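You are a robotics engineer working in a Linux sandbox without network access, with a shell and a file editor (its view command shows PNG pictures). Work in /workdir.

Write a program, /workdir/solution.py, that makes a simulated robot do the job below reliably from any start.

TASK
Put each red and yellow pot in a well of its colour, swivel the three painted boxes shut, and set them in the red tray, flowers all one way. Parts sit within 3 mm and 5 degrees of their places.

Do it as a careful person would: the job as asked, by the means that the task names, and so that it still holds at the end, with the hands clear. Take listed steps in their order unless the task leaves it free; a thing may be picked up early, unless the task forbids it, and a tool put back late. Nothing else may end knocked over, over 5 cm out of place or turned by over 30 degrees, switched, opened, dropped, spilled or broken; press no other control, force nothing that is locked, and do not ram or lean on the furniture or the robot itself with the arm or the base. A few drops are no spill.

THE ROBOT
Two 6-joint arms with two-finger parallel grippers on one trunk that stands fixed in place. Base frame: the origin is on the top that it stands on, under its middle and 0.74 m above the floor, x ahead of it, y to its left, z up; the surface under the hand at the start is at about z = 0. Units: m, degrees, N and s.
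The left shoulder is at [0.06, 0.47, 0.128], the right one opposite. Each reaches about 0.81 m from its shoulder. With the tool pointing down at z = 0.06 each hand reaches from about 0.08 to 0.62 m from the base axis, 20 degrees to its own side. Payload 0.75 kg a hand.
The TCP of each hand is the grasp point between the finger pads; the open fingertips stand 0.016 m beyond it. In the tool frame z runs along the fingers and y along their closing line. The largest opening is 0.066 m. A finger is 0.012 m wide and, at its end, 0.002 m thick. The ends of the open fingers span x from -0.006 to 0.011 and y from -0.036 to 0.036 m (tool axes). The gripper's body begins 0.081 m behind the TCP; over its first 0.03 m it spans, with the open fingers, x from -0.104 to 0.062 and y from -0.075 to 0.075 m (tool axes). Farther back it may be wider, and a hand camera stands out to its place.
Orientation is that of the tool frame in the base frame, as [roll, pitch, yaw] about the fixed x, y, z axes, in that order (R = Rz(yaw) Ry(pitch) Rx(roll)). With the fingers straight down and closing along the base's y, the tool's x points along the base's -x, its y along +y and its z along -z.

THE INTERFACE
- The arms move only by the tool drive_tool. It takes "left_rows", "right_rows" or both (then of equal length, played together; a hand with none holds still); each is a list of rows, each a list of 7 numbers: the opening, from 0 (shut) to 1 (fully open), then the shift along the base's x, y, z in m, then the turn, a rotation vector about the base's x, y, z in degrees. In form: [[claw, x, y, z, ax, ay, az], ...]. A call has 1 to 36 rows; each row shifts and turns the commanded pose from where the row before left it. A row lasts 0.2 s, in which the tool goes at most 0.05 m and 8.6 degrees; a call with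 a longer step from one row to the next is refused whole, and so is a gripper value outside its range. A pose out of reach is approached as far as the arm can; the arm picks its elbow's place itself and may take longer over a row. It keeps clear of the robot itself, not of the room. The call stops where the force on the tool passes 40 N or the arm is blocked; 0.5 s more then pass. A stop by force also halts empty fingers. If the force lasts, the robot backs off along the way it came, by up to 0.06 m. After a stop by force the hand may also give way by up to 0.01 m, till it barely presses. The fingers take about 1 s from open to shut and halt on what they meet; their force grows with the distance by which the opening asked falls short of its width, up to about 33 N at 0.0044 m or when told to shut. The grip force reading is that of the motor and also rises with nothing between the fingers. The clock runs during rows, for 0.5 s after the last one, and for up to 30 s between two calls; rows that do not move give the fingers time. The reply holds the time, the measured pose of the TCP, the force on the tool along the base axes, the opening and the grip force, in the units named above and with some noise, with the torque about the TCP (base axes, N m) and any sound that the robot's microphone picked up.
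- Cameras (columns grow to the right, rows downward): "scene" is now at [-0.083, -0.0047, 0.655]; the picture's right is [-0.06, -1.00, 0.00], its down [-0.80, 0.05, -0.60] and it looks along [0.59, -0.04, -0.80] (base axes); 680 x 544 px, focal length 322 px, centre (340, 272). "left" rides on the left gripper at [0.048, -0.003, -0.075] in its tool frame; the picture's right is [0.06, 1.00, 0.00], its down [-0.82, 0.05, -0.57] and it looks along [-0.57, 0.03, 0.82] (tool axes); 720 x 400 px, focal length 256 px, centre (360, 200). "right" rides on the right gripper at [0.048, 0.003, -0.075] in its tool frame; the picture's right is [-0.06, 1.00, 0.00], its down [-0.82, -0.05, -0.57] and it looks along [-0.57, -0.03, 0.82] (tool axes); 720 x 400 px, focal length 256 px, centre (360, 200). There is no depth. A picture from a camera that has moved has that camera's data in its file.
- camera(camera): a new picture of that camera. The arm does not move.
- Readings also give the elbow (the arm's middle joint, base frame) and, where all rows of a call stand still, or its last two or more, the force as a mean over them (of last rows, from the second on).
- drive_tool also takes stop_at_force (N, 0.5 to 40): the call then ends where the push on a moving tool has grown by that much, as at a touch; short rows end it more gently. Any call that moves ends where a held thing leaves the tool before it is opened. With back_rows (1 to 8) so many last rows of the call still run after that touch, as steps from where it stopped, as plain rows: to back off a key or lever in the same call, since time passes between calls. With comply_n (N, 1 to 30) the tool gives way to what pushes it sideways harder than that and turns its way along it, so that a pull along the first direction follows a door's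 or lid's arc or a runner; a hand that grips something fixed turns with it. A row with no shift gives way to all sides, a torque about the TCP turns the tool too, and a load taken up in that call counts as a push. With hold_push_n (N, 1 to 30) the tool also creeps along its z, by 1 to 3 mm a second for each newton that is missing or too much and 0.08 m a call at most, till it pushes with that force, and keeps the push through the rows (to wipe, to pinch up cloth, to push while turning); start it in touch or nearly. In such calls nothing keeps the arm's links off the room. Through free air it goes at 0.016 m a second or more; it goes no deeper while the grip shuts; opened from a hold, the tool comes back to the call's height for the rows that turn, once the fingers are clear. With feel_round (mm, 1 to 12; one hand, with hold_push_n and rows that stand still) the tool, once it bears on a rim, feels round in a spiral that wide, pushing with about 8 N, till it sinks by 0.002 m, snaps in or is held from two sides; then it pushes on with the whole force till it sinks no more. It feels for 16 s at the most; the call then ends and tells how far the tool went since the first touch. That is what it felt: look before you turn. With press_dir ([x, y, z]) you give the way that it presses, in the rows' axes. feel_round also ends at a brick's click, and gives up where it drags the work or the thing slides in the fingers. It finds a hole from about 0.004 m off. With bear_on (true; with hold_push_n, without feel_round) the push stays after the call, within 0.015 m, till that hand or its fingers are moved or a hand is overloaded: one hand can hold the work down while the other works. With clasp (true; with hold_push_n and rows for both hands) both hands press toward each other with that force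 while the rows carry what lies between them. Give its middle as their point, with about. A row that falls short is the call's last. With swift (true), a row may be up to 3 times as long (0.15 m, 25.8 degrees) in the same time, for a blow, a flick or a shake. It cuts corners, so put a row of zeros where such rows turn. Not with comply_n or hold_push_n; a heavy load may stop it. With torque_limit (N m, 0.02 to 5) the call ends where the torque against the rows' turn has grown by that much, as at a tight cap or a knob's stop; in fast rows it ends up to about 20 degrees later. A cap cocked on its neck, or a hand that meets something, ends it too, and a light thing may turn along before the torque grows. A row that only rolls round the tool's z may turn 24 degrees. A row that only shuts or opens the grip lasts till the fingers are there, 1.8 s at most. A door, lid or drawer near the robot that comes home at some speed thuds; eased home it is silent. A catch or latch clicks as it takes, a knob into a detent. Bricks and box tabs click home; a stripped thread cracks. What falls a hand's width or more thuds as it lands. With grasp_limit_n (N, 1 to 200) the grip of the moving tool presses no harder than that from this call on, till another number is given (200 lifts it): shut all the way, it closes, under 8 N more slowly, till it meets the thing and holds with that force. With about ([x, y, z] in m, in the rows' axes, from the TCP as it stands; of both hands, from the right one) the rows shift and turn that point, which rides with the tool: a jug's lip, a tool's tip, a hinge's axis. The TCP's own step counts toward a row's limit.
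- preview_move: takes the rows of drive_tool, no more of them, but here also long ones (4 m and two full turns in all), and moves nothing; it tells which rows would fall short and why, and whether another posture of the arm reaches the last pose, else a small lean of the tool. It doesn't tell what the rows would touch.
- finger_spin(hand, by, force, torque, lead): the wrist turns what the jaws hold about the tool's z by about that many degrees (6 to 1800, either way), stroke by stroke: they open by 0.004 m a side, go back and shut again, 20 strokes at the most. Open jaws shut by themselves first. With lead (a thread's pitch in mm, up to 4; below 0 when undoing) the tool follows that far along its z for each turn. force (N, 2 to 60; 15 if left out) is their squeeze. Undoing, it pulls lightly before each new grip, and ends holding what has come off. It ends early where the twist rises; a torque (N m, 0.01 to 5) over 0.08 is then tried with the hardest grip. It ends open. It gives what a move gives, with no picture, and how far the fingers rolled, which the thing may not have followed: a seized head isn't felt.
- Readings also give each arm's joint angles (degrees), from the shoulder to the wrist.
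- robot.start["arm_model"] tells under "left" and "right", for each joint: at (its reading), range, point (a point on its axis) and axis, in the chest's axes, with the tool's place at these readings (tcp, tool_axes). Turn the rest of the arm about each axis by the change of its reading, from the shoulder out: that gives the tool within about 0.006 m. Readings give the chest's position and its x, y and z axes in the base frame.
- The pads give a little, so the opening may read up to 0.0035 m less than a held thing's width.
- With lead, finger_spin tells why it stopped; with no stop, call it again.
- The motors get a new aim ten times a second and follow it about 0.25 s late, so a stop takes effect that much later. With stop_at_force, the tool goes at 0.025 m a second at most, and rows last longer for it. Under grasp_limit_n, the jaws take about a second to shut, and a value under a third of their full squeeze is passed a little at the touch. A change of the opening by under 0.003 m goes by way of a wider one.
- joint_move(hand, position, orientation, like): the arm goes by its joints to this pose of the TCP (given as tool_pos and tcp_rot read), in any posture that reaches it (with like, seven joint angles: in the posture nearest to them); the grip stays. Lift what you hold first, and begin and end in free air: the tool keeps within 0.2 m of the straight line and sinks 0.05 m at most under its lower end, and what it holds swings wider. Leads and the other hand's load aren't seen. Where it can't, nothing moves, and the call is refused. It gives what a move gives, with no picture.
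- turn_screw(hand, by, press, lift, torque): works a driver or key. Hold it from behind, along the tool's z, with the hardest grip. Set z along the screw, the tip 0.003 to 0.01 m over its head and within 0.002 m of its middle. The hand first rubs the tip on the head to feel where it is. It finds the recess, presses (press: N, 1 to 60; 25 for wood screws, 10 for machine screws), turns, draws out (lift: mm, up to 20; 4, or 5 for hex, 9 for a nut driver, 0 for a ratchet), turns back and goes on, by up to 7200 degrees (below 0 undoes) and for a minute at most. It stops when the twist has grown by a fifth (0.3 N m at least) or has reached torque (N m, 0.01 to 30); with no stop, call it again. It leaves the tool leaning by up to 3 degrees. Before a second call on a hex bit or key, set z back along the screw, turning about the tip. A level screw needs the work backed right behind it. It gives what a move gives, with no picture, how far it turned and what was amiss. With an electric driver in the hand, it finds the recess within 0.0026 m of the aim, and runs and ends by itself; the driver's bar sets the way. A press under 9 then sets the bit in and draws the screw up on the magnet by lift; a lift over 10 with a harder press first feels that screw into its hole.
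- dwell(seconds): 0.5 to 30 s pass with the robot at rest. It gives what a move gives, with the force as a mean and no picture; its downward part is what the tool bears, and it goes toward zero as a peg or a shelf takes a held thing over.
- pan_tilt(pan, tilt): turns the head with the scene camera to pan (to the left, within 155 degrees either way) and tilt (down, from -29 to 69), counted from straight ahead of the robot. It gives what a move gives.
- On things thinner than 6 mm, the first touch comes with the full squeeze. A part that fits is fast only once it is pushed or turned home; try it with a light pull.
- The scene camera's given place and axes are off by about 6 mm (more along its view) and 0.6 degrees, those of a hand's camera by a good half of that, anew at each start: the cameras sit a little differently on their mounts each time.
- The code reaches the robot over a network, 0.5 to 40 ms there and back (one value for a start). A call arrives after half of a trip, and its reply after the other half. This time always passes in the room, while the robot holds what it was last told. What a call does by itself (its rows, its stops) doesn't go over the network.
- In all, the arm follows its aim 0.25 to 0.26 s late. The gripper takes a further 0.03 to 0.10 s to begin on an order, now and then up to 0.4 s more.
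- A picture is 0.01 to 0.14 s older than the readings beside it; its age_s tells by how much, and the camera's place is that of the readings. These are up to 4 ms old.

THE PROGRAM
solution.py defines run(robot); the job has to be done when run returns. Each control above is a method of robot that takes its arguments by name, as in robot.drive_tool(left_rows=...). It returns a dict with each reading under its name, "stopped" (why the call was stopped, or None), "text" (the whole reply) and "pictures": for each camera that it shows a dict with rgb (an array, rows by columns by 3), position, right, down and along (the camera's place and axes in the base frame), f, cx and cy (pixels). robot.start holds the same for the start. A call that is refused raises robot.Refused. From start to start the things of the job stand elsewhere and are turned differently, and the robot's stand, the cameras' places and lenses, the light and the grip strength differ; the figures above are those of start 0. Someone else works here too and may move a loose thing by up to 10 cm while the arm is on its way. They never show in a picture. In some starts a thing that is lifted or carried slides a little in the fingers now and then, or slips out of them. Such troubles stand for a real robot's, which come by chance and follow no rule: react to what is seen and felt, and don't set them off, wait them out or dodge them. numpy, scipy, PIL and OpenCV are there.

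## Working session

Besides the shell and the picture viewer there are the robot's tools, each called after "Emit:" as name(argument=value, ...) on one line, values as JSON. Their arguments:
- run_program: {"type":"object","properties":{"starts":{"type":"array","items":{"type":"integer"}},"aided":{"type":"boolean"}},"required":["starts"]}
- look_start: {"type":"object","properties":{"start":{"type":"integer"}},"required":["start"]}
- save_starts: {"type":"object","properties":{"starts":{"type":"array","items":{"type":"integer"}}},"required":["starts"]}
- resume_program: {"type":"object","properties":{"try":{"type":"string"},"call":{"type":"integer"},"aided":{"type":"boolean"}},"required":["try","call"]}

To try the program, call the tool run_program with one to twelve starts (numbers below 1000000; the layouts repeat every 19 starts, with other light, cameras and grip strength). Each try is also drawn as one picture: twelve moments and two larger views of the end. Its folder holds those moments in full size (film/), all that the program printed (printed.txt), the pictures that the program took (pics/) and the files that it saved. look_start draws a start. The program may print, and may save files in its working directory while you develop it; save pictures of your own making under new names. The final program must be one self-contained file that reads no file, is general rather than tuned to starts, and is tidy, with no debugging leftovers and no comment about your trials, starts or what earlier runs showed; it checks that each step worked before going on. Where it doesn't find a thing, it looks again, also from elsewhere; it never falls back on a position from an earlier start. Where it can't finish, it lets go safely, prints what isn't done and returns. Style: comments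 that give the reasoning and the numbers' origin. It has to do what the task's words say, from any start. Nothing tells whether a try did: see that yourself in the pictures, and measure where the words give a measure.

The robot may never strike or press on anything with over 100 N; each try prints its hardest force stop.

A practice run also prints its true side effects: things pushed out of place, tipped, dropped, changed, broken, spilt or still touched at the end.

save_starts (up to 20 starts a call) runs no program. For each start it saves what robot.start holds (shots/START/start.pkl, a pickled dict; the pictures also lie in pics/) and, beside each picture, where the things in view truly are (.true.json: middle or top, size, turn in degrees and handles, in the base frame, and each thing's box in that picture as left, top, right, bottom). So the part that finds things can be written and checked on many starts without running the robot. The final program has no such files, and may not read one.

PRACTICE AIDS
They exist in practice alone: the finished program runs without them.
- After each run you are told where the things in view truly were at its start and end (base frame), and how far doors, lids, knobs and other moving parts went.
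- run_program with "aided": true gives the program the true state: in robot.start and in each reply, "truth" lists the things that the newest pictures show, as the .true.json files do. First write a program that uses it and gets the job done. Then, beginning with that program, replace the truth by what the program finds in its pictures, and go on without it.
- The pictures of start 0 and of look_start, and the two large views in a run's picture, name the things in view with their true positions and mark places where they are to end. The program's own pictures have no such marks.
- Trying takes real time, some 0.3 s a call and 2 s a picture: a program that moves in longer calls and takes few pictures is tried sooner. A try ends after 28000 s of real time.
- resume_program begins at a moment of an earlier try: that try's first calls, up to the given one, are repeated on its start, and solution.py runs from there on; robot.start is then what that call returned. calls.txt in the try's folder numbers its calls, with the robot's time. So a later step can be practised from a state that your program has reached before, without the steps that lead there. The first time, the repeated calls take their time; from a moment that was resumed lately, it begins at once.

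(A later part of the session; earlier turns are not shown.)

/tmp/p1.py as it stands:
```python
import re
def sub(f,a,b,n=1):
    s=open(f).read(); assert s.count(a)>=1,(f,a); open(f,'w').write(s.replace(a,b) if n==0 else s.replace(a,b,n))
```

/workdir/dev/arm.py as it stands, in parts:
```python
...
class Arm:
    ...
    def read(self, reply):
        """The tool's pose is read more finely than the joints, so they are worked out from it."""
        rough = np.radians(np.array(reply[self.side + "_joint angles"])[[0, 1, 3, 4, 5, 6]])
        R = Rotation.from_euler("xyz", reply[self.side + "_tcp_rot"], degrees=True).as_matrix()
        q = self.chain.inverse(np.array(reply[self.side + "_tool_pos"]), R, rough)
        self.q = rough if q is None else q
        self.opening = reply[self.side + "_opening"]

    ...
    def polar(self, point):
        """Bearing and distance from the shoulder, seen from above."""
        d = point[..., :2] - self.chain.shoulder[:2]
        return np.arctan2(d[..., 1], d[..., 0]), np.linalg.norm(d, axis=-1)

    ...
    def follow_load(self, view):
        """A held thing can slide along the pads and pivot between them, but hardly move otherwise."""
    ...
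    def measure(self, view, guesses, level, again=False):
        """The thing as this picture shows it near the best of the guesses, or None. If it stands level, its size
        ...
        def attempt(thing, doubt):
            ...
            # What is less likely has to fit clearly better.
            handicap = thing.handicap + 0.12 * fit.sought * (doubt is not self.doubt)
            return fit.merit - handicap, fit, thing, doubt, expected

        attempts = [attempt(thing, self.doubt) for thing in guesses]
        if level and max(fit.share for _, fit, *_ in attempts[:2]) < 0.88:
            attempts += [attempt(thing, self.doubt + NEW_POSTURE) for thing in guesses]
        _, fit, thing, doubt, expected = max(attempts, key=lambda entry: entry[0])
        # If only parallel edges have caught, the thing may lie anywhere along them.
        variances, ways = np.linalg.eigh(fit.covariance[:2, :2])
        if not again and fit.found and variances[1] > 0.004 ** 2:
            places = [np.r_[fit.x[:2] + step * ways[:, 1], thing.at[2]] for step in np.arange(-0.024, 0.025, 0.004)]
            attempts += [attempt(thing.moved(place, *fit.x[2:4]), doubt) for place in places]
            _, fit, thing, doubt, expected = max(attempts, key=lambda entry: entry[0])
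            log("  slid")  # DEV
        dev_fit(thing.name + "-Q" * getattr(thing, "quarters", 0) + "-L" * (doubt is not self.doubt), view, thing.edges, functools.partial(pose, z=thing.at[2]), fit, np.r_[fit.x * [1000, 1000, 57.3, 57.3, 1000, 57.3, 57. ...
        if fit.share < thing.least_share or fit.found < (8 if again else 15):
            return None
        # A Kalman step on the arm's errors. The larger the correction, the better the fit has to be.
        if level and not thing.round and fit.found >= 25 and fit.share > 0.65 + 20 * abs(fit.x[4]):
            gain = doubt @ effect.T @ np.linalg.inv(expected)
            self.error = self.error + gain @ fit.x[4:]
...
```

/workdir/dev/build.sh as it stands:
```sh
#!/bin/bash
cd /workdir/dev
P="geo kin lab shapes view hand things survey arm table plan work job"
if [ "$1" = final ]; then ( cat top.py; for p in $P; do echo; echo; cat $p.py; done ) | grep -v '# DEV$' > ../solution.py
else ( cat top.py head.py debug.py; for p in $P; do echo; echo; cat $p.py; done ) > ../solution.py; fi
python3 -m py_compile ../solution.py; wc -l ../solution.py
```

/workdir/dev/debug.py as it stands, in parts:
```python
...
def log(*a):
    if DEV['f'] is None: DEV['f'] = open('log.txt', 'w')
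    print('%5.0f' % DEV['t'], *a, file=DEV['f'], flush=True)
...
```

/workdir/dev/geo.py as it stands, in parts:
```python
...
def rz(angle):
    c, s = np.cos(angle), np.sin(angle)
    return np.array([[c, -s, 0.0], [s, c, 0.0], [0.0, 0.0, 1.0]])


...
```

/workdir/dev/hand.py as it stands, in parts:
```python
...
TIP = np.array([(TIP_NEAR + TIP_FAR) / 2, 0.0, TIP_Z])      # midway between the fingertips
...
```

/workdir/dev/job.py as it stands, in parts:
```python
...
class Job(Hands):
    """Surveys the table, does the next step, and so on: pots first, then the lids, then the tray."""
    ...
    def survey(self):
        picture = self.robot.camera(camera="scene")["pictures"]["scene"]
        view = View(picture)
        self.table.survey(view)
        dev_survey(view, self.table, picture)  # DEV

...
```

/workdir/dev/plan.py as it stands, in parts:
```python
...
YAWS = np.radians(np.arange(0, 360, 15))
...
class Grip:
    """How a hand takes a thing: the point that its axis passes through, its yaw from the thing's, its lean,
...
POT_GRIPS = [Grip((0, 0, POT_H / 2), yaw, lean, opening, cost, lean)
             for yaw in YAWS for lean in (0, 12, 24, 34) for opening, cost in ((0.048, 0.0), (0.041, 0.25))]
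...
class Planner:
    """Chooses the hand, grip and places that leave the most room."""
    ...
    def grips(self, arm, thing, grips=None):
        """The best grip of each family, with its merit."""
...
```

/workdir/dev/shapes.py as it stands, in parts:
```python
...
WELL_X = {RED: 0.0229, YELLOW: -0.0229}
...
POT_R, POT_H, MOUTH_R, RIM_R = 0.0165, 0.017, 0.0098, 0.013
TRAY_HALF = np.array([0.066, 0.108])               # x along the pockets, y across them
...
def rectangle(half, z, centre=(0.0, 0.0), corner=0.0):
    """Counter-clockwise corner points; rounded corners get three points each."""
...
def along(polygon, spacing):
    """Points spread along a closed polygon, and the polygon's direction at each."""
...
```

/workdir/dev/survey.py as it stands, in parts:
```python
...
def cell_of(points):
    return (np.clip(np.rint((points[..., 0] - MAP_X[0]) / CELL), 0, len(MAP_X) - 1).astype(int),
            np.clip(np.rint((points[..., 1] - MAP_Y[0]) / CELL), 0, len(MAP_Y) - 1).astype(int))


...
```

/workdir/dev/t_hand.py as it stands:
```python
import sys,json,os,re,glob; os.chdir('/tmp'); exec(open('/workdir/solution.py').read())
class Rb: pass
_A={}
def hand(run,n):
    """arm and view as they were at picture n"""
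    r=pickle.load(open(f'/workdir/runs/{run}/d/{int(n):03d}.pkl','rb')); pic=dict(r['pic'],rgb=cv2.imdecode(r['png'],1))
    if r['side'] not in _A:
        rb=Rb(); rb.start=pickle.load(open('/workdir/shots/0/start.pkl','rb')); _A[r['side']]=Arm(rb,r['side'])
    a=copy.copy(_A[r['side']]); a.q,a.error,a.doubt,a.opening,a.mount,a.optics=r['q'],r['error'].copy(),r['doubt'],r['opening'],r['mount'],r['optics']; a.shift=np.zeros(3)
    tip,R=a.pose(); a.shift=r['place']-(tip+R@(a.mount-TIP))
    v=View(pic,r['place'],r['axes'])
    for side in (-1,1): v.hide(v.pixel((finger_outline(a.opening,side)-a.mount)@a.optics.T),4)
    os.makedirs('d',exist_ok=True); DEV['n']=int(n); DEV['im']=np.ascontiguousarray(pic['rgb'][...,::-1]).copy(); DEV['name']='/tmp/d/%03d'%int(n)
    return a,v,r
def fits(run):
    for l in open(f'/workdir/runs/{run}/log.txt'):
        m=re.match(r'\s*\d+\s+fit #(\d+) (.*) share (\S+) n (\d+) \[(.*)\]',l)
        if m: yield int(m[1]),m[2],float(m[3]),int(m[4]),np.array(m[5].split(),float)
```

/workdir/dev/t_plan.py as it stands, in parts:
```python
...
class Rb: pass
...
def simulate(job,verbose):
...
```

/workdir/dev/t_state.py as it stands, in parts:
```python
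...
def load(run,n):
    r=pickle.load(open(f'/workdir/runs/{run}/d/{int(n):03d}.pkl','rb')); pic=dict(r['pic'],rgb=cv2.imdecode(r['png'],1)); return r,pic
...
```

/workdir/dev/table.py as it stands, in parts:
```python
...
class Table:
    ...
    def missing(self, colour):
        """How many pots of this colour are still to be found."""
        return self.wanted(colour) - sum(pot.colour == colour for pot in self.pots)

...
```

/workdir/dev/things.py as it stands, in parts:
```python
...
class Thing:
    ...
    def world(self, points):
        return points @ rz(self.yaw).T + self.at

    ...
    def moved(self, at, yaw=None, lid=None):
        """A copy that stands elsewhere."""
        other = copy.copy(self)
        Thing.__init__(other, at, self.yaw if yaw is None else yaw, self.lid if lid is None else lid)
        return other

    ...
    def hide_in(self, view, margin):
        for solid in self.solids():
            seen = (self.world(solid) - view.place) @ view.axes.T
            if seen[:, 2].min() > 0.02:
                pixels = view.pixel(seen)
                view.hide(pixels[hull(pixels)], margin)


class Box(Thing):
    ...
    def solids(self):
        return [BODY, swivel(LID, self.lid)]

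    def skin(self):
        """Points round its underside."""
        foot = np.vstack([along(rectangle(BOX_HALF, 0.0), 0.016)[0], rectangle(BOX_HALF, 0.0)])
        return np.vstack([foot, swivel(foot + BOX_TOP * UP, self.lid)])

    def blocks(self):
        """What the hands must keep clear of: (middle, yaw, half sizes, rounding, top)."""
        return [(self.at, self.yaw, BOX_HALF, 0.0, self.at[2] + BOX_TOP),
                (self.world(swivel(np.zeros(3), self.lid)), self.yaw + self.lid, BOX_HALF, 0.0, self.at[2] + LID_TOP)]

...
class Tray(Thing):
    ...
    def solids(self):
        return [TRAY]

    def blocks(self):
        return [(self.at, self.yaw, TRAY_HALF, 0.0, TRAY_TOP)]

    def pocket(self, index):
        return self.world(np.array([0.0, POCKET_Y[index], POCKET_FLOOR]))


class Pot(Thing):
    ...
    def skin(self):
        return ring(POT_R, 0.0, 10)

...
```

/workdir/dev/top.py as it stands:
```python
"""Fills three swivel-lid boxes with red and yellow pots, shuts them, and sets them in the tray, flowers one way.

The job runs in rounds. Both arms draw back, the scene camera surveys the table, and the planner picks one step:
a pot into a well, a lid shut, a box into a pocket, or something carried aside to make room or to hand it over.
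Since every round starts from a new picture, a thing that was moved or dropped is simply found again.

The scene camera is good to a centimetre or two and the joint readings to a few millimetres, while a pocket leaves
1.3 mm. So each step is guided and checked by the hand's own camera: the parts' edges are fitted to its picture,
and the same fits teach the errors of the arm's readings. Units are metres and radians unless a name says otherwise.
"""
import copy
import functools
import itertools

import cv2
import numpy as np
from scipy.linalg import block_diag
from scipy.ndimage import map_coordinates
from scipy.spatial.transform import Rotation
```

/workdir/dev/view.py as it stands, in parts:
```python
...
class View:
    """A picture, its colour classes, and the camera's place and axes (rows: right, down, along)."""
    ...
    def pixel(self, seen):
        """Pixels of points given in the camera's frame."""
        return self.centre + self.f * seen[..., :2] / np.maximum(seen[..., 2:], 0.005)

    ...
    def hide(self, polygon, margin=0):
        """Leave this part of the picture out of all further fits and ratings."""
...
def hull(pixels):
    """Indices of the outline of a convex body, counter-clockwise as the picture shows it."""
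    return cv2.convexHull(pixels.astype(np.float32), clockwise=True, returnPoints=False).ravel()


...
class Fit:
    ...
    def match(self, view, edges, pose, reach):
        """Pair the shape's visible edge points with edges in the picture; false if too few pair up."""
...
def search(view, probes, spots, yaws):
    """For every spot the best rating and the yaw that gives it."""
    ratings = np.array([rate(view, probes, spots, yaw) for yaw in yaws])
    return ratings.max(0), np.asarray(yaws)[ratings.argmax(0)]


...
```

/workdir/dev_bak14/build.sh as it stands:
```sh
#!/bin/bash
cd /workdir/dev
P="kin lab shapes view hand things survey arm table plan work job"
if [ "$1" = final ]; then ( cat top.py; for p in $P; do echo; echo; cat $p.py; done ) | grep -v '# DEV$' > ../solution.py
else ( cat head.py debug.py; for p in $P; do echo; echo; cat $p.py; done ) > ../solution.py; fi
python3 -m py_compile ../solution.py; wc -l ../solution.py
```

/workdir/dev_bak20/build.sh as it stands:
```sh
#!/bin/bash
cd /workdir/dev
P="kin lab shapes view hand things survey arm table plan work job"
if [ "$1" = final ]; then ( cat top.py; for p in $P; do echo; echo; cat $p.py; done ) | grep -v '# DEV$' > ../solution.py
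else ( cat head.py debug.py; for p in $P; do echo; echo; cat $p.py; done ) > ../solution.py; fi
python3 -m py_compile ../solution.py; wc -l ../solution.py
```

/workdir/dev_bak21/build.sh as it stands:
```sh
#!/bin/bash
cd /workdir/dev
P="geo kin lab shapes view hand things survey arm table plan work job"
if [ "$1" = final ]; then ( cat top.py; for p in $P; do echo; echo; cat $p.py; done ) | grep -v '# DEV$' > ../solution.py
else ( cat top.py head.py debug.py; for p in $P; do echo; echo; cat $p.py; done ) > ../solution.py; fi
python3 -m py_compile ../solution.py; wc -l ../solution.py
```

```bash
cd /workdir/runs; python3 - <<'EOF'
import glob,re,numpy as np
n=0;tot=0
for f in sorted(glob.glob('0[12]*_start*/log.txt')):
    if f[:3]<'014': continue
    L=open(f).read().split('\n')
    for i,l in enumerate(L[:-1]):
        m=re.match(r'\s*\d+\s+fit #(\d+) (.*) share (\S+) n (\d+) \[(.*)\]',l)
        if m and 'offset' in L[i+1]:
            x=np.array(m[5].split(),float); tot+=1
            if len(x)>=10 and max(x[7:9])>3: print(f[:-8],m[1],m[2],m[3],m[4],x[:3],x[7:],L[i+1][6:60])
print(tot)
EOF
```

```text
014_start26 100 tray 0.80 80 [287.9 101.8 -12.7] [1.8 7.8 0.2] offset [ 0.  -0.   0.2] 0.0
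014_start32 93 tray 0.81 73 [353.1  -0.6 -44.9] [5.7 5.7 0.2] offset [-2.5 -0.4 -0.4] -1.0
014_start32 104 tray 0.96 108 [353.4   4.1 -45.5] [5.7 5.6 0.1] offset [-1.7  1.8  0.1] -2.0
021_start1011 120 tray 0.63 85 [361.2 120.2 -89.1] [8.  0.3 0. ] offset [-16.3   4.2  -0.6] 2.0
1043
```

```bash
cd /workdir/dev; cat > /tmp/e1.py <<'EOF'
exec(open('/tmp/p1.py').read())
sub('arm.py','''        # If only parallel edges have caught, the thing may lie anywhere along them.
''','''        # If only parallel edges have caught, the thing may lie anywhere along them: seek the edges that run across.
''')
sub('arm.py','''            attempts += [attempt(thing.moved(place, *fit.x[2:4]), doubt) for place in places]
''','''            slid = [attempt(thing.moved(place, *fit.x[2:4]), doubt) for place in places]
            attempts += [entry for entry in slid if np.trace(entry[1].covariance[:2, :2]) < 0.0015 ** 2]
''')
EOF
python3 /tmp/e1.py; ./build.sh; ls ../runs/014_start26/d | head -3; cat > t_y.py <<'EOF'
exec(open('/workdir/dev/t_hand.py').read())
np.set_printoptions(precision=2,suppress=True)
def held(run,n):
    a,v,r=hand(run,n)
    if r['load']:
        a.load=Box(np.zeros(3),0,r['load'][1]); a.hold=r['hold']; a.follow_load(v)
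        for solid in a.load.solids():
            px=v.pixel((solid@a.hold[0].T+a.hold[1]+TIP-a.mount)@a.optics.T); v.hide(px[hull(px)],3)
    return a,v
for run,n,x in (('021_start1011',120,(361.2,120.2,-89.1)),('014_start26',100,(287.9,101.8,-12.7)),('014_start32',93,(353.1,-.6,-44.9)),('014_start32',104,(353.4,4.1,-45.5))):
  try:
    a,v=held(run,n); t=Tray([x[0]/1e3,x[1]/1e3,0],np.radians(x[2]))
    if n==120:
        for k in (1,2): Box(Tray([.376,.120,0],t.yaw).pocket(k),t.yaw).hide_in(v,5)
    a.measure(v,[t],True)
  except Exception as e: print(run,e)
print(open('/tmp/log.txt').read())
EOF
rm -f /tmp/log.txt; python3 t_y.py
```

```text
2320 ../solution.py
001.jpg
001.pkl
002.jpg
    0   fit #120 hold box share 0.78 n 73 [-0.13  0.01 -0.36 -0.01  0.25  0.58 -0.2 ]
    0   slid
    0   fit #120 tray share 0.90 n 78 [376.02 120.43 -89.08   0.     0.3   -0.06  -0.06   0.51   0.3    0.05]
    0   fit #100 tray share 0.54 n 189 [287.54 101.98 -12.69   0.    -0.04  -0.51   0.35   0.47   0.3    0.11]
    0   fit #93 tray share 0.37 n 208 [355.4    1.19 -44.98   0.     0.69   0.03  -0.14   0.39   0.45   0.07]
    0   fit #104 tray share 0.36 n 200 [353.66   4.35 -45.47   0.    -0.54   0.04   0.4    0.29   0.26   0.08]
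```

```bash
cd /workdir/dev; ./build.sh; echo "HUNTS = 0" >> ../solution.py; tail -3 ../solution.py; cat s.sh
```

```text
2320 ../solution.py
    undone = ["%d %s" % item for item in job.undone()]
    print("Not done: " + "; ".join(undone) if undone else "Done.")
HUNTS = 0
#!/bin/bash
# one line per run: steps and troubles
for d in "$@"; do echo "== $d: $(grep -E 'STEP|TROUBLE|ON RIM|LOOK ELSE|SABOTAGE' /workdir/runs/$d/log.txt | sed -E 's/^ *([0-9]+) STEP ([a-z_]+) (left|right)? ?.*/\2/; s/^ *([0-9]+) (TROUBLE|LOOK ELSEWHERE) (.*)/[t\1 \3]/; s/^ *([0-9]+) ON RIM.*/RIM\1/; s/^ *([0-9]+) SABOTAGE.*/DROP\1/' | cut -c1-70 | tr '\n' ' ')"; done
```

Emit:
run_program(starts=[1011,1030], aided=true)

```text
start 1011: the program ran to its end; ended at 517 s after 300 calls; force stops 0; side effects: none; picture: runs/022_start1011/film.png
truly, at the start (base frame, m): red gift tray middle [0.377, 0.123, 0.008], turned 180.0 degrees; painted pine box middle [0.215, -0.001, 0.013], turned 175.0 degrees; yellow pot middle [0.08, -0.091, 0.009], turned -46.0 degrees; red pot middle [0.216, 0.09, 0.009], turned 61.0 degrees; painted pine box middle [0.434, 0.344, 0.013], turned -34.0 degrees; yellow pot middle [0.311, 0.004, 0.009], turned 142.0 degrees; red pot middle [0.458, -0.277, 0.009], turned 110.0 degrees; painted pine box middle [0.423, -0.171, 0.013], turned -8.0 degrees; yellow pot middle [0.191, -0.272, 0.009], turned 161.0 degrees; red pot middle [0.446, 0.011, 0.009], turned -36.0 degrees; painted swivel lid middle [0.336, -0.156, 0.03], turned to 130.0 degrees (shut 0.0, open 135.0); painted swivel lid middle [0.362, 0.396, 0.03], turned to 130.0 degrees (shut 0.0, open 135.0); painted swivel lid middle [0.303, -0.01, 0.03], turned to 130.0 degrees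 (shut 0.0, open 135.0); gift set leaflet middle [0.635, 0.07, 0.133], turned -90.0 degrees; brass top nut middle [0.298, -0.38, 0.023], turned -90.0 degrees; green bead middle [0.293, -0.455, 0.028], turned -90.0 degrees
truly, at the end (base frame, m): red gift tray middle [0.378, 0.123, 0.008], turned 179.0 degrees; painted pine box middle [0.31, 0.122, 0.017], turned -90.0 degrees; painted pine box middle [0.379, 0.121, 0.017], turned -91.0 degrees; painted pine box middle [0.446, 0.122, 0.017], turned -91.0 degrees; green bead middle [0.293, -0.455, 0.028], turned -90.0 degrees; red bead middle [0.293, -0.535, 0.02], turned -90.0 degrees; brass top nut middle [0.298, -0.38, 0.023], turned -90.0 degrees; short lamp arm middle [0.388, -0.465, 0.012], turned -88.0 degrees; long lamp arm middle [0.463, -0.475, 0.012], turned -88.0 degrees; marble lamp base middle [0.338, -0.7, 0.084], turned -90.0 degrees; painted swivel lid middle [0.31, 0.122, 0.034], turned to 0.0 degrees (shut 0.0, open 135.0); painted swivel lid middle [0.379, 0.121, 0.034], turned to 0.0 degrees (shut 0.0, open 135.0)
truly, parts that move: painted swivel lid turns from 0 (shut) to 135 (open) degrees: 130 at the start, 130 to 130 on the way, 130 at the end; painted swivel lid turns from 0 (shut) to 135 (open) degrees: 130 at the start, 130 to 130 on the way, 130 at the end; painted swivel lid turns from 0 (shut) to 135 (open) degrees: 130 at the start, 130 to 130 on the way, 130 at the end; painted swivel lid turns from 0 (shut) to 135 (open) degrees: 130 at the start, -0 to 130 on the way, -0 at the end; painted swivel lid turns from 0 (shut) to 135 (open) degrees: 129.9 at the start, 129.9 to 129.9 on the way, 129.9 at the end; painted swivel lid turns from 0 (shut) to 135 (open) degrees: 130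 at the start, 130 to 130 on the way, 130 at the end; painted swivel lid turns from 0 (shut) to 135 (open) degrees: 130 at the start, 130 to 130 on the way, 130 at the end; painted swivel lid turns from 0 (shut) to 135 (open) degrees: 130 at the start, 130 to 130 on the way, 130 at the end
Setback: the yellow pot is not where it was
Done.

start 1030: the program ran to its end; ended at 524 s after 295 calls; force stops 0; side effects: none; picture: runs/022_start1030/film.png
truly, at the start (base frame, m): red gift tray middle [0.378, 0.123, 0.008], turned 180.0 degrees; painted pine box middle [0.215, -0.001, 0.013], turned 175.0 degrees; yellow pot middle [0.08, -0.091, 0.009], turned -46.0 degrees; red pot middle [0.216, 0.09, 0.009], turned 61.0 degrees; painted pine box middle [0.434, 0.344, 0.013], turned -34.0 degrees; yellow pot middle [0.311, 0.003, 0.009], turned 142.0 degrees; red pot middle [0.458, -0.277, 0.009], turned 110.0 degrees; painted pine box middle [0.423, -0.172, 0.013], turned -8.0 degrees; yellow pot middle [0.19, -0.272, 0.009], turned 161.0 degrees; red pot middle [0.446, 0.011, 0.009], turned -36.0 degrees; painted swivel lid middle [0.336, -0.157, 0.03], turned to 130.0 degrees (shut 0.0, open 135.0); painted swivel lid middle [0.303, -0.011, 0.03], turned to 130.0 degrees (shut 0.0, open 135.0); brass top nut middle [0.298, -0.38, 0.023], turned -90.0 degrees; gift set leaflet middle [0.635, 0.07, 0.133], turned -90.0 degrees; painted swivel lid middle [0.362, 0.396, 0.03], turned to 130.0 degrees (shut 0.0, open 135.0); green bead middle [0.293, -0.455, 0.028], turned -90.0 degrees
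truly, at the end (base frame, m): red gift tray middle [0.377, 0.123, 0.008], turned 180.0 degrees; painted pine box middle [0.31, 0.123, 0.017], turned -91.0 degrees; painted pine box middle [0.377, 0.124, 0.017], turned -90.0 degrees; painted pine box middle [0.446, 0.122, 0.017], turned -91.0 degrees; green bead middle [0.293, -0.455, 0.028], turned -90.0 degrees; red bead middle [0.293, -0.535, 0.02], turned -90.0 degrees; brass top nut middle [0.298, -0.38, 0.023], turned -90.0 degrees; short lamp arm middle [0.388, -0.465, 0.012], turned -88.0 degrees; long lamp arm middle [0.463, -0.475, 0.012], turned -88.0 degrees; marble lamp base middle [0.338, -0.7, 0.084], turned -90.0 degrees; painted swivel lid middle [0.31, 0.123, 0.034], turned to 0.0 degrees (shut 0.0, open 135.0); painted swivel lid middle [0.377, 0.124, 0.034], turned to 0.0 degrees (shut 0.0, open 135.0)
truly, parts that move: painted swivel lid turns from 0 (shut) to 135 (open) degrees: 130 at the start, 130 to 130 on the way, 130 at the end; painted swivel lid turns from 0 (shut) to 135 (open) degrees: 130 at the start, 130 to 130 on the way, 130 at the end; painted swivel lid turns from 0 (shut) to 135 (open) degrees: 130 at the start, 130 to 130 on the way, 130 at the end; painted swivel lid turns from 0 (shut) to 135 (open) degrees: 130 at the start, 130 to 130 on the way, 130 at the end; painted swivel lid turns from 0 (shut) to 135 (open) degrees: 130 at the start, 130 to 130 on the way, 130 at the end; painted swivel lid turns from 0 (shut) to 135 (open) degrees: 130 at the start, 130 to 130 on the way, 130 at the end; painted swivel lid turns from 0 (shut) to 135 (open) degrees: 129.5 at the start, 129.5 to 129.5 on the way, 129.5 at the end; painted swivel lid turns from 0 (shut) to 135 (open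) degrees: 129.5 at the start, 129.5 to 129.5 on the way, 129.5 at the end
Done.
```

```bash
cd /workdir/runs; ../dev/s.sh 022*; tail -2 ../solution.py; ls | tail -3
```

```text
== 022_start1011: calibrate calibrate fill fill [t69 the yellow pot is not where it was ] fill fill fill fill carry_aside fill shut shut shut seat look_over seat look_over carry_aside seat look_over 
== 022_start1030: calibrate calibrate fill fill fill fill fill carry_aside fill shut shut shut seat look_over seat look_over carry_aside seat look_over 
    print("Not done: " + "; ".join(undone) if undone else "Done.")
HUNTS = 0
021_start1011
022_start1011
022_start1030
```

```bash
cd /workdir/dev; ./build.sh; cat t_plan.py; cat t_stuck.py; ls ../runs | cut -c1-3 | sort | uniq -c | tail -12; for d in ../runs/0*; do [ -f $d/d/001.pkl ] && echo -n "${d##*/} "; done
```

```text
2320 ../solution.py
# plans whole jobs offline on the surveyed start pictures (or the truth), assuming that every step works
import sys,json,os; os.chdir('/tmp'); exec(open(os.environ.get('SOL','/workdir/solution.py')).read())
class Rb: pass
def truth(s):
    T=json.load(open(f'/workdir/shots/{s}/pics/000_scene.true.json')); return T if isinstance(T,list) else T.get('things',T)
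def setup(s):
    rb=Rb(); rb.start=pickle.load(open(f'/workdir/shots/{s}/start.pkl','rb')); job=Job(rb); [setattr(a,"calibrated",True) for a in job.arms]; tb=job.table
    v=View(rb.start['pictures']['scene']); v.label[v.label==DARK]=TABLE; tb.survey(v)
    T=truth(s)
    for h in('left','right'):
        X=json.load(open(f'/workdir/shots/{s}/pics/000_{h}.true.json')); X=X if isinstance(X,list) else X.get('things',X)
        T+=[x for x in X if all(x['centre']!=t['centre'] for t in T)]
    tb.boxes=[Box(np.r_[t['centre'][:2],0],np.radians(t['yaw']),LID_OPEN) for t in T if 'pine' in t['name']]
    tb.pots=[Pot(np.r_[t['centre'][:2],0],RED if 'red' in t['name'] else YELLOW) for t in T if t['name'].endswith(' pot')]
    t=[t for t in T if 'tray' in t['name']][0]; tb.tray=Tray(np.r_[t['centre'][:2],0],np.radians(t['yaw']+90))
    return job
def simulate(job,verbose):
    tb=job.table; out=[]; worst=9
    for n in range(40):
        if not job.undone(): break
        step=job.next_step()
        if step is None: out.append('STUCK'); break
        if verbose: print(describe(step))
        name=step[0].__name__; m=step[1]
        if name=='look_over':
            for b in tb.boxes: b.confirmed=True
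            continue
        if name=='shut': m.lid=0.; m.shut=True; m.yaw-=0.15; out.append('s'); continue
        worst=min(worst,m.merit)
        L=tb.pots if m.thing.round else tb.boxes; L.remove(m.thing)
        if name=='fill': m.anchor.filled[m.thing.colour]=True; out.append('f'+'!'*int(m.grip.lean!=0))
        else:
            new=m.thing.moved(m.target.at,0. if m.thing.round else m.target.yaw); L.append(new)
            if name=='seat': tb.relate(new); new.seated=True; out.append('T'+'!'*int(m.grip.lean!=0))
            else: out.append(('p' if new.round else 'B')+'!'*int(m.grip.lean!=0))
    return ''.join(out),worst
if __name__=='__main__':
  for s in map(int,sys.argv[1:]):
    job=setup(s); n=len(job.table.pots); t0=time.time(); print(s,n,*simulate(job,len(sys.argv)<3),'%.0fs'%(time.time()-t0),flush=True)
import sys; A=sys.argv[1:]; sys.argv=['x']; __name__='t'
exec(open('/workdir/dev/t_plan.py').read())
ims=[]
for s in map(int,A):
    job=setup(s); tb=job.table; print(s,simulate(job,False)); 
    print(' pots',[(p.name,np.round(p.at[:2]*1000),[round(max([m for m,_ in job.planner.grips(a,p)],default=-9),2) for a in job.arms]) for p in tb.pots])
    print(' boxes',[(np.round(b.at[:2]*1000),b.filled,[round(max([m for m,_ in job.planner.grips(a,b)],default=-9),2) for a in job.arms]) for b in tb.boxes])
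    pic=job.robot.start['pictures']['scene']; os.makedirs('d',exist_ok=True); DEV['n']=0; dev_survey(View(pic),tb,pic); ims.append(cv2.imread('d/001.jpg')[60:460])
cv2.imwrite('/workdir/v/a.png',np.hstack(ims))
      2 008
      2 009
      4 010
      2 011
      2 012
      6 013
      6 014
      6 015
      4 019
      6 020
     12 021
      2 022
008_start2 008_start7 009_start2 009_start7 010_start0 010_start2 010_start4 010_start5 011_start2 011_start7 012_start2 012_start7 013_start22 013_start23 013_start27 013_start28 013_start33 013_start36 014_start20 014_start25 014_start26 014_start29 014_start31 014_start32 015_start25 015_start26 015_start30 015_start34 015_start35 015_start37 019_start219 019_start226 019_start229 019_start249 020_start219 020_start226 020_start229 020_start249 020_start44 020_start45 021_start1000 021_start1001 021_start1002 021_start1003 021_start1004 021_start1005 021_start1006 021_start1007 021_start1008 021_start1009 021_start1010 021_start1011 022_start1011 022_start1030 
```

```bash
cd /workdir/runs; python3 - <<'EOF'
import glob,re,numpy as np
for f in sorted(glob.glob('0*_start*/log.txt')):
    if f[:3] in ('019','020') or f[:3]<'009': continue
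    S=[l for l in open(f) if 'SURVEY' in l or 'STEP' in l or 'TROUBLE' in l]
    last=None;step=None;tr=False
    for l in S:
        if 'STEP' in l: step=l.split()[2:5]; tr=False
        elif 'TROUBLE' in l: tr=True
        else:
            cur=[(m[0],np.array([float(m[1]),float(m[2])])) for m in re.findall(r'([bryt])\((-?\d+),(-?\d+)',l)]
            if last and tr:
                gone=[(k,p) for k,p in last if all(k!=k2 or np.linalg.norm(p-p2)>15 for k2,p2 in cur)]
                new=[(k,p) for k,p in cur if all(k!=k2 or np.linalg.norm(p-p2)>15 for k2,p2 in last)]
                for k,p in gone:
                    for k2,p2 in new:
                        if k==k2 and np.linalg.norm(p-p2)<130:
                            o=[np.linalg.norm(p2-q) for _,q in cur if q is not p2]
                            print(f[:-8],l.split()[0],step,k,p,p2,'d %.0f'%np.linalg.norm(p-p2),'nearest %.0f'%min(o),'reach %.0f'%np.hypot(p2[0]-60,abs(p2[1])-470))
            last=cur
EOF
```

```text
010_start2 49 ['fill', 'right', 'red'] r [ 368. -307.] [ 361. -365.] d 58 nearest 137 reach 319
011_start7 39 ['turn_over', 'right', 'red'] r [ 297. -143.] [ 308. -241.] d 99 nearest 107 reach 338
013_start22 439 ['seat', 'right', 'box'] b [333.  78.] [379. 113.] d 58 nearest 0 reach 479
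013_start22 439 ['seat', 'right', 'box'] b [333.  78.] [335. 165.] d 87 nearest 68 reach 411
013_start22 439 ['seat', 'right', 'box'] b [321. 145.] [379. 113.] d 66 nearest 0 reach 479
013_start22 439 ['seat', 'right', 'box'] b [321. 145.] [335. 165.] d 24 nearest 68 reach 411
013_start22 439 ['seat', 'right', 'box'] t [333.  78.] [379. 113.] d 58 nearest 0 reach 479
013_start22 473 ['seat', 'right', 'box'] b [379. 113.] [423. 152.] d 59 nearest 0 reach 483
013_start22 473 ['seat', 'right', 'box'] b [379. 113.] [363. 184.] d 73 nearest 68 reach 417
013_start22 473 ['seat', 'right', 'box'] b [335. 165.] [423. 152.] d 89 nearest 0 reach 483
013_start22 473 ['seat', 'right', 'box'] b [335. 165.] [363. 184.] d 34 nearest 68 reach 417
013_start22 473 ['seat', 'right', 'box'] t [379. 113.] [423. 152.] d 59 nearest 0 reach 483
014_start20 118 ['fill', 'right', 'red'] r [ 280. -168.] [ 210. -194.] d 75 nearest 78 reach 314
014_start31 31 ['calibrate', 'left'] b [377. 266.] [440. 320.] d 83 nearest 318 reach 409
015_start30 107 ['fill', 'left', 'yellow'] y [138.  86.] [ 69. 106.] d 72 nearest 84 reach 364
015_start37 46 ['fill', 'right', 'red'] r [ 281. -260.] [ 282. -206.] d 54 nearest 70 reach 345
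021_start1002 198 ['carry_aside', 'right', 'red'] r [ 181. -268.] [ 133. -334.] d 82 nearest 203 reach 154
021_start1006 17 ['calibrate', 'left'] b [336. 333.] [287. 255.] d 92 nearest 105 reach 313
021_start1007 363 ['seat', 'right', 'box'] t [314. -87.] [255. -10.] d 97 nearest 179 reach 500
022_start1011 73 ['fill', 'right', 'yellow'] y [ 189. -284.] [ 211. -339.] d 59 nearest 265 reach 200
```

```bash
cd /workdir/dev; cat > t_moved.py <<'EOF'
# displaces one thing on a surveyed table and plans the whole job offline
import sys; A=sys.argv[1:]; sys.argv=['x']; __name__='t'
exec(open('/workdir/dev/t_plan.py').read())
import glob,re
runs={}
for f in sorted(glob.glob('/workdir/runs/0*/d/001.pkl')):
    if f[14:17]>='013': runs[int(re.search(r'start(\d+)',f)[1])%19]=f
def base(l):
    r=pickle.load(open(runs[l],'rb')); pic=dict(r['pic'],rgb=cv2.imdecode(r['png'],1))
    rb=Rb(); rb.start=pickle.load(open('/workdir/shots/0/start.pkl','rb')); job=Job(rb); [setattr(a,"calibrated",True) for a in job.arms]
    job.table.survey(View(pic)); tb=job.table
    for c in WELL_X:
        for b in tb.boxes[:max(tb.missing(c),0)]: b.filled[c]=True
    return job,pic
def displaced(job0,seed):
    rng=np.random.default_rng(seed); job=copy.copy(job0); job.table=tb=copy.copy(job0.table); job.planner=Planner(tb,job.arms); job.uncovered=[]
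    tb.boxes,tb.pots,tb.tray=copy.deepcopy((tb.boxes,tb.pots,tb.tray))
    while True:
        things=tb.things(); th=things[rng.integers(len(things))]; a=rng.uniform(0,7); at=th.at+rng.uniform(.05,.1)*rz(a)[:,0]
        new=th.moved(at); pts=new.world(new.skin() if th is not tb.tray else along(rectangle(TRAY_HALF,0.),.015)[0])
        if tb.room(pts,tb.blocks([th])).min()>0.012 and tb.inland[cell_of(pts)].min()>0.02 and min(a.polar(at)[1] for a in job.arms)<0.62: break
    # only the tight ones are of interest
    room=tb.room(pts,tb.blocks([th])).min(); reach=min(a.polar(at)[1] for a in job.arms); was=th.at.copy(); th.at=at
    return job,th,was,room,reach
if A and A[0]!='-':
  t0=time.time()
  for l in sorted(runs)[int(A[0])::2]:
    job0,_=base(l); n=0; seed=l*1000
    if len(job0.table.boxes)<3: print(l,'boxes missing'); continue
    while n<int(A[1]):
        seed+=1; job,th,was,room,reach=displaced(job0,seed)
        if room>0.03 and 0.19<reach<0.55: continue
        n+=1; at=th.at.copy(); res,worst=simulate(job,False)
        print(l,seed,th.name,np.round(at[:2]*1000),'room %.0f reach %.0f'%(room*1000,reach*1000),res,'%.2f'%worst,'%.0fs'%(time.time()-t0),flush=True)
EOF
(OMP_NUM_THREADS=1 timeout 560 python3 t_moved.py 0 8 > /tmp/m0.txt 2>&1 &) ; OMP_NUM_THREADS=1 timeout 560 python3 t_moved.py 1 8 > /tmp/m1.txt 2>&1; sleep 5; wc -l /tmp/m?.txt; grep -h "STUCK\|missing\|Error" /tmp/m?.txt; tail -n 2 /tmp/m?.txt
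```

```text
   69 /tmp/m0.txt
   72 /tmp/m1.txt
  141 total
2 2026 yellow pot [ 200. -439.] room 12 reach 144 ffff!f!STUCK 1.48 63s
==> /tmp/m0.txt <==
17 17007 yellow pot [ 290. -297.] room 13 reach 288 ffff!ff!ssBsTTT 1.00 318s
17 17008 red pot [189. -18.] room 28 reach 470 fffff!f!ssBsTTT 1.00 321s

==> /tmp/m1.txt <==
18 18010 red pot [ 267. -195.] room 28 reach 344 ffff!f!pfssBsTTT 1.03 312s
18 18011 tray [278.  46.] room 27 reach 476 ffff!f!pfssBsTTT 1.04 316s
```

```bash
cd /workdir/dev; cat > t_m2.py <<'EOF'
import sys; sys.argv=['x','-']
exec(open('/workdir/dev/t_moved.py').read())
job0,_=base(2)
for extra in ([],[Grip((0, 0, POT_H / 2), yaw, -24, 0.048, 0.5, -24) for yaw in YAWS]):
    POT_GRIPS+=extra
    job,th,was,room,reach=displaced(job0,2026); print([[ (round(m,2),np.degrees(g.lean)) for m,g in job.planner.grips(a,th)] for a in job.arms]); print(simulate(job,False))
EOF
python3 t_m2.py; sort -t' ' -k1,1n /tmp/m?.txt | awk '{print $(NF-1), $0}' | sort -n | head -12 | cut -d' ' -f2-
```

```text
[[], []]
('ffff!f!STUCK', np.float64(1.48031793636952))
[[], []]
('ffff!f!STUCK', np.float64(1.48031793636952))
6 6003 red pot [  50. -285.] room 54 reach 185 fff!f!f!p!fsssTTT! -0.09 88s
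6 6010 red pot [  84. -166.] room 19 reach 305 fff!f!f!p!fsssTTT! -0.09 99s
6 6014 yellow pot [ 467. -142.] room 14 reach 522 f!ff!f!f!p!fsssTTT! -0.09 104s
6 6016 red pot [ 200. -159.] room 22 reach 340 fff!f!f!p!fsssTTT! -0.09 108s
6 6017 yellow pot [445.  24.] room 31 reach 589 fff!f!f!p!fsssTTT! -0.09 113s
6 6020 red pot [ 180. -101.] room 18 reach 388 fff!f!f!p!fsssTTT! -0.09 123s
6 6004 box [253. 217.] room 27 reach 318 fff!f!f!p!fsssTTBT 0.19 96s
15 15027 box [370. -84.] room 24 reach 495 ffffff!ssBsTTBT! 0.39 286s
13 13004 tray [401. -48.] room 12 reach 542 ffff!f!p!fssBsTT!BT! 0.53 232s
1 1025 yellow pot [  84. -322.] room 19 reach 150 fffff!p!fssBsTTBT 0.55 57s
6 6018 box [213. 175.] room 15 reach 332 fff!f!f!f!sssTTB!T 0.61 120s
17 17001 box [325. -21.] room 17 reach 522 ffff!ff!ssBsTTT! 0.62 307s
```

```bash
cd /workdir/dev; ./build.sh; tail -2 ../solution.py
```

```text
2320 ../solution.py
    undone = ["%d %s" % item for item in job.undone()]
    print("Not done: " + "; ".join(undone) if undone else "Done.")
```

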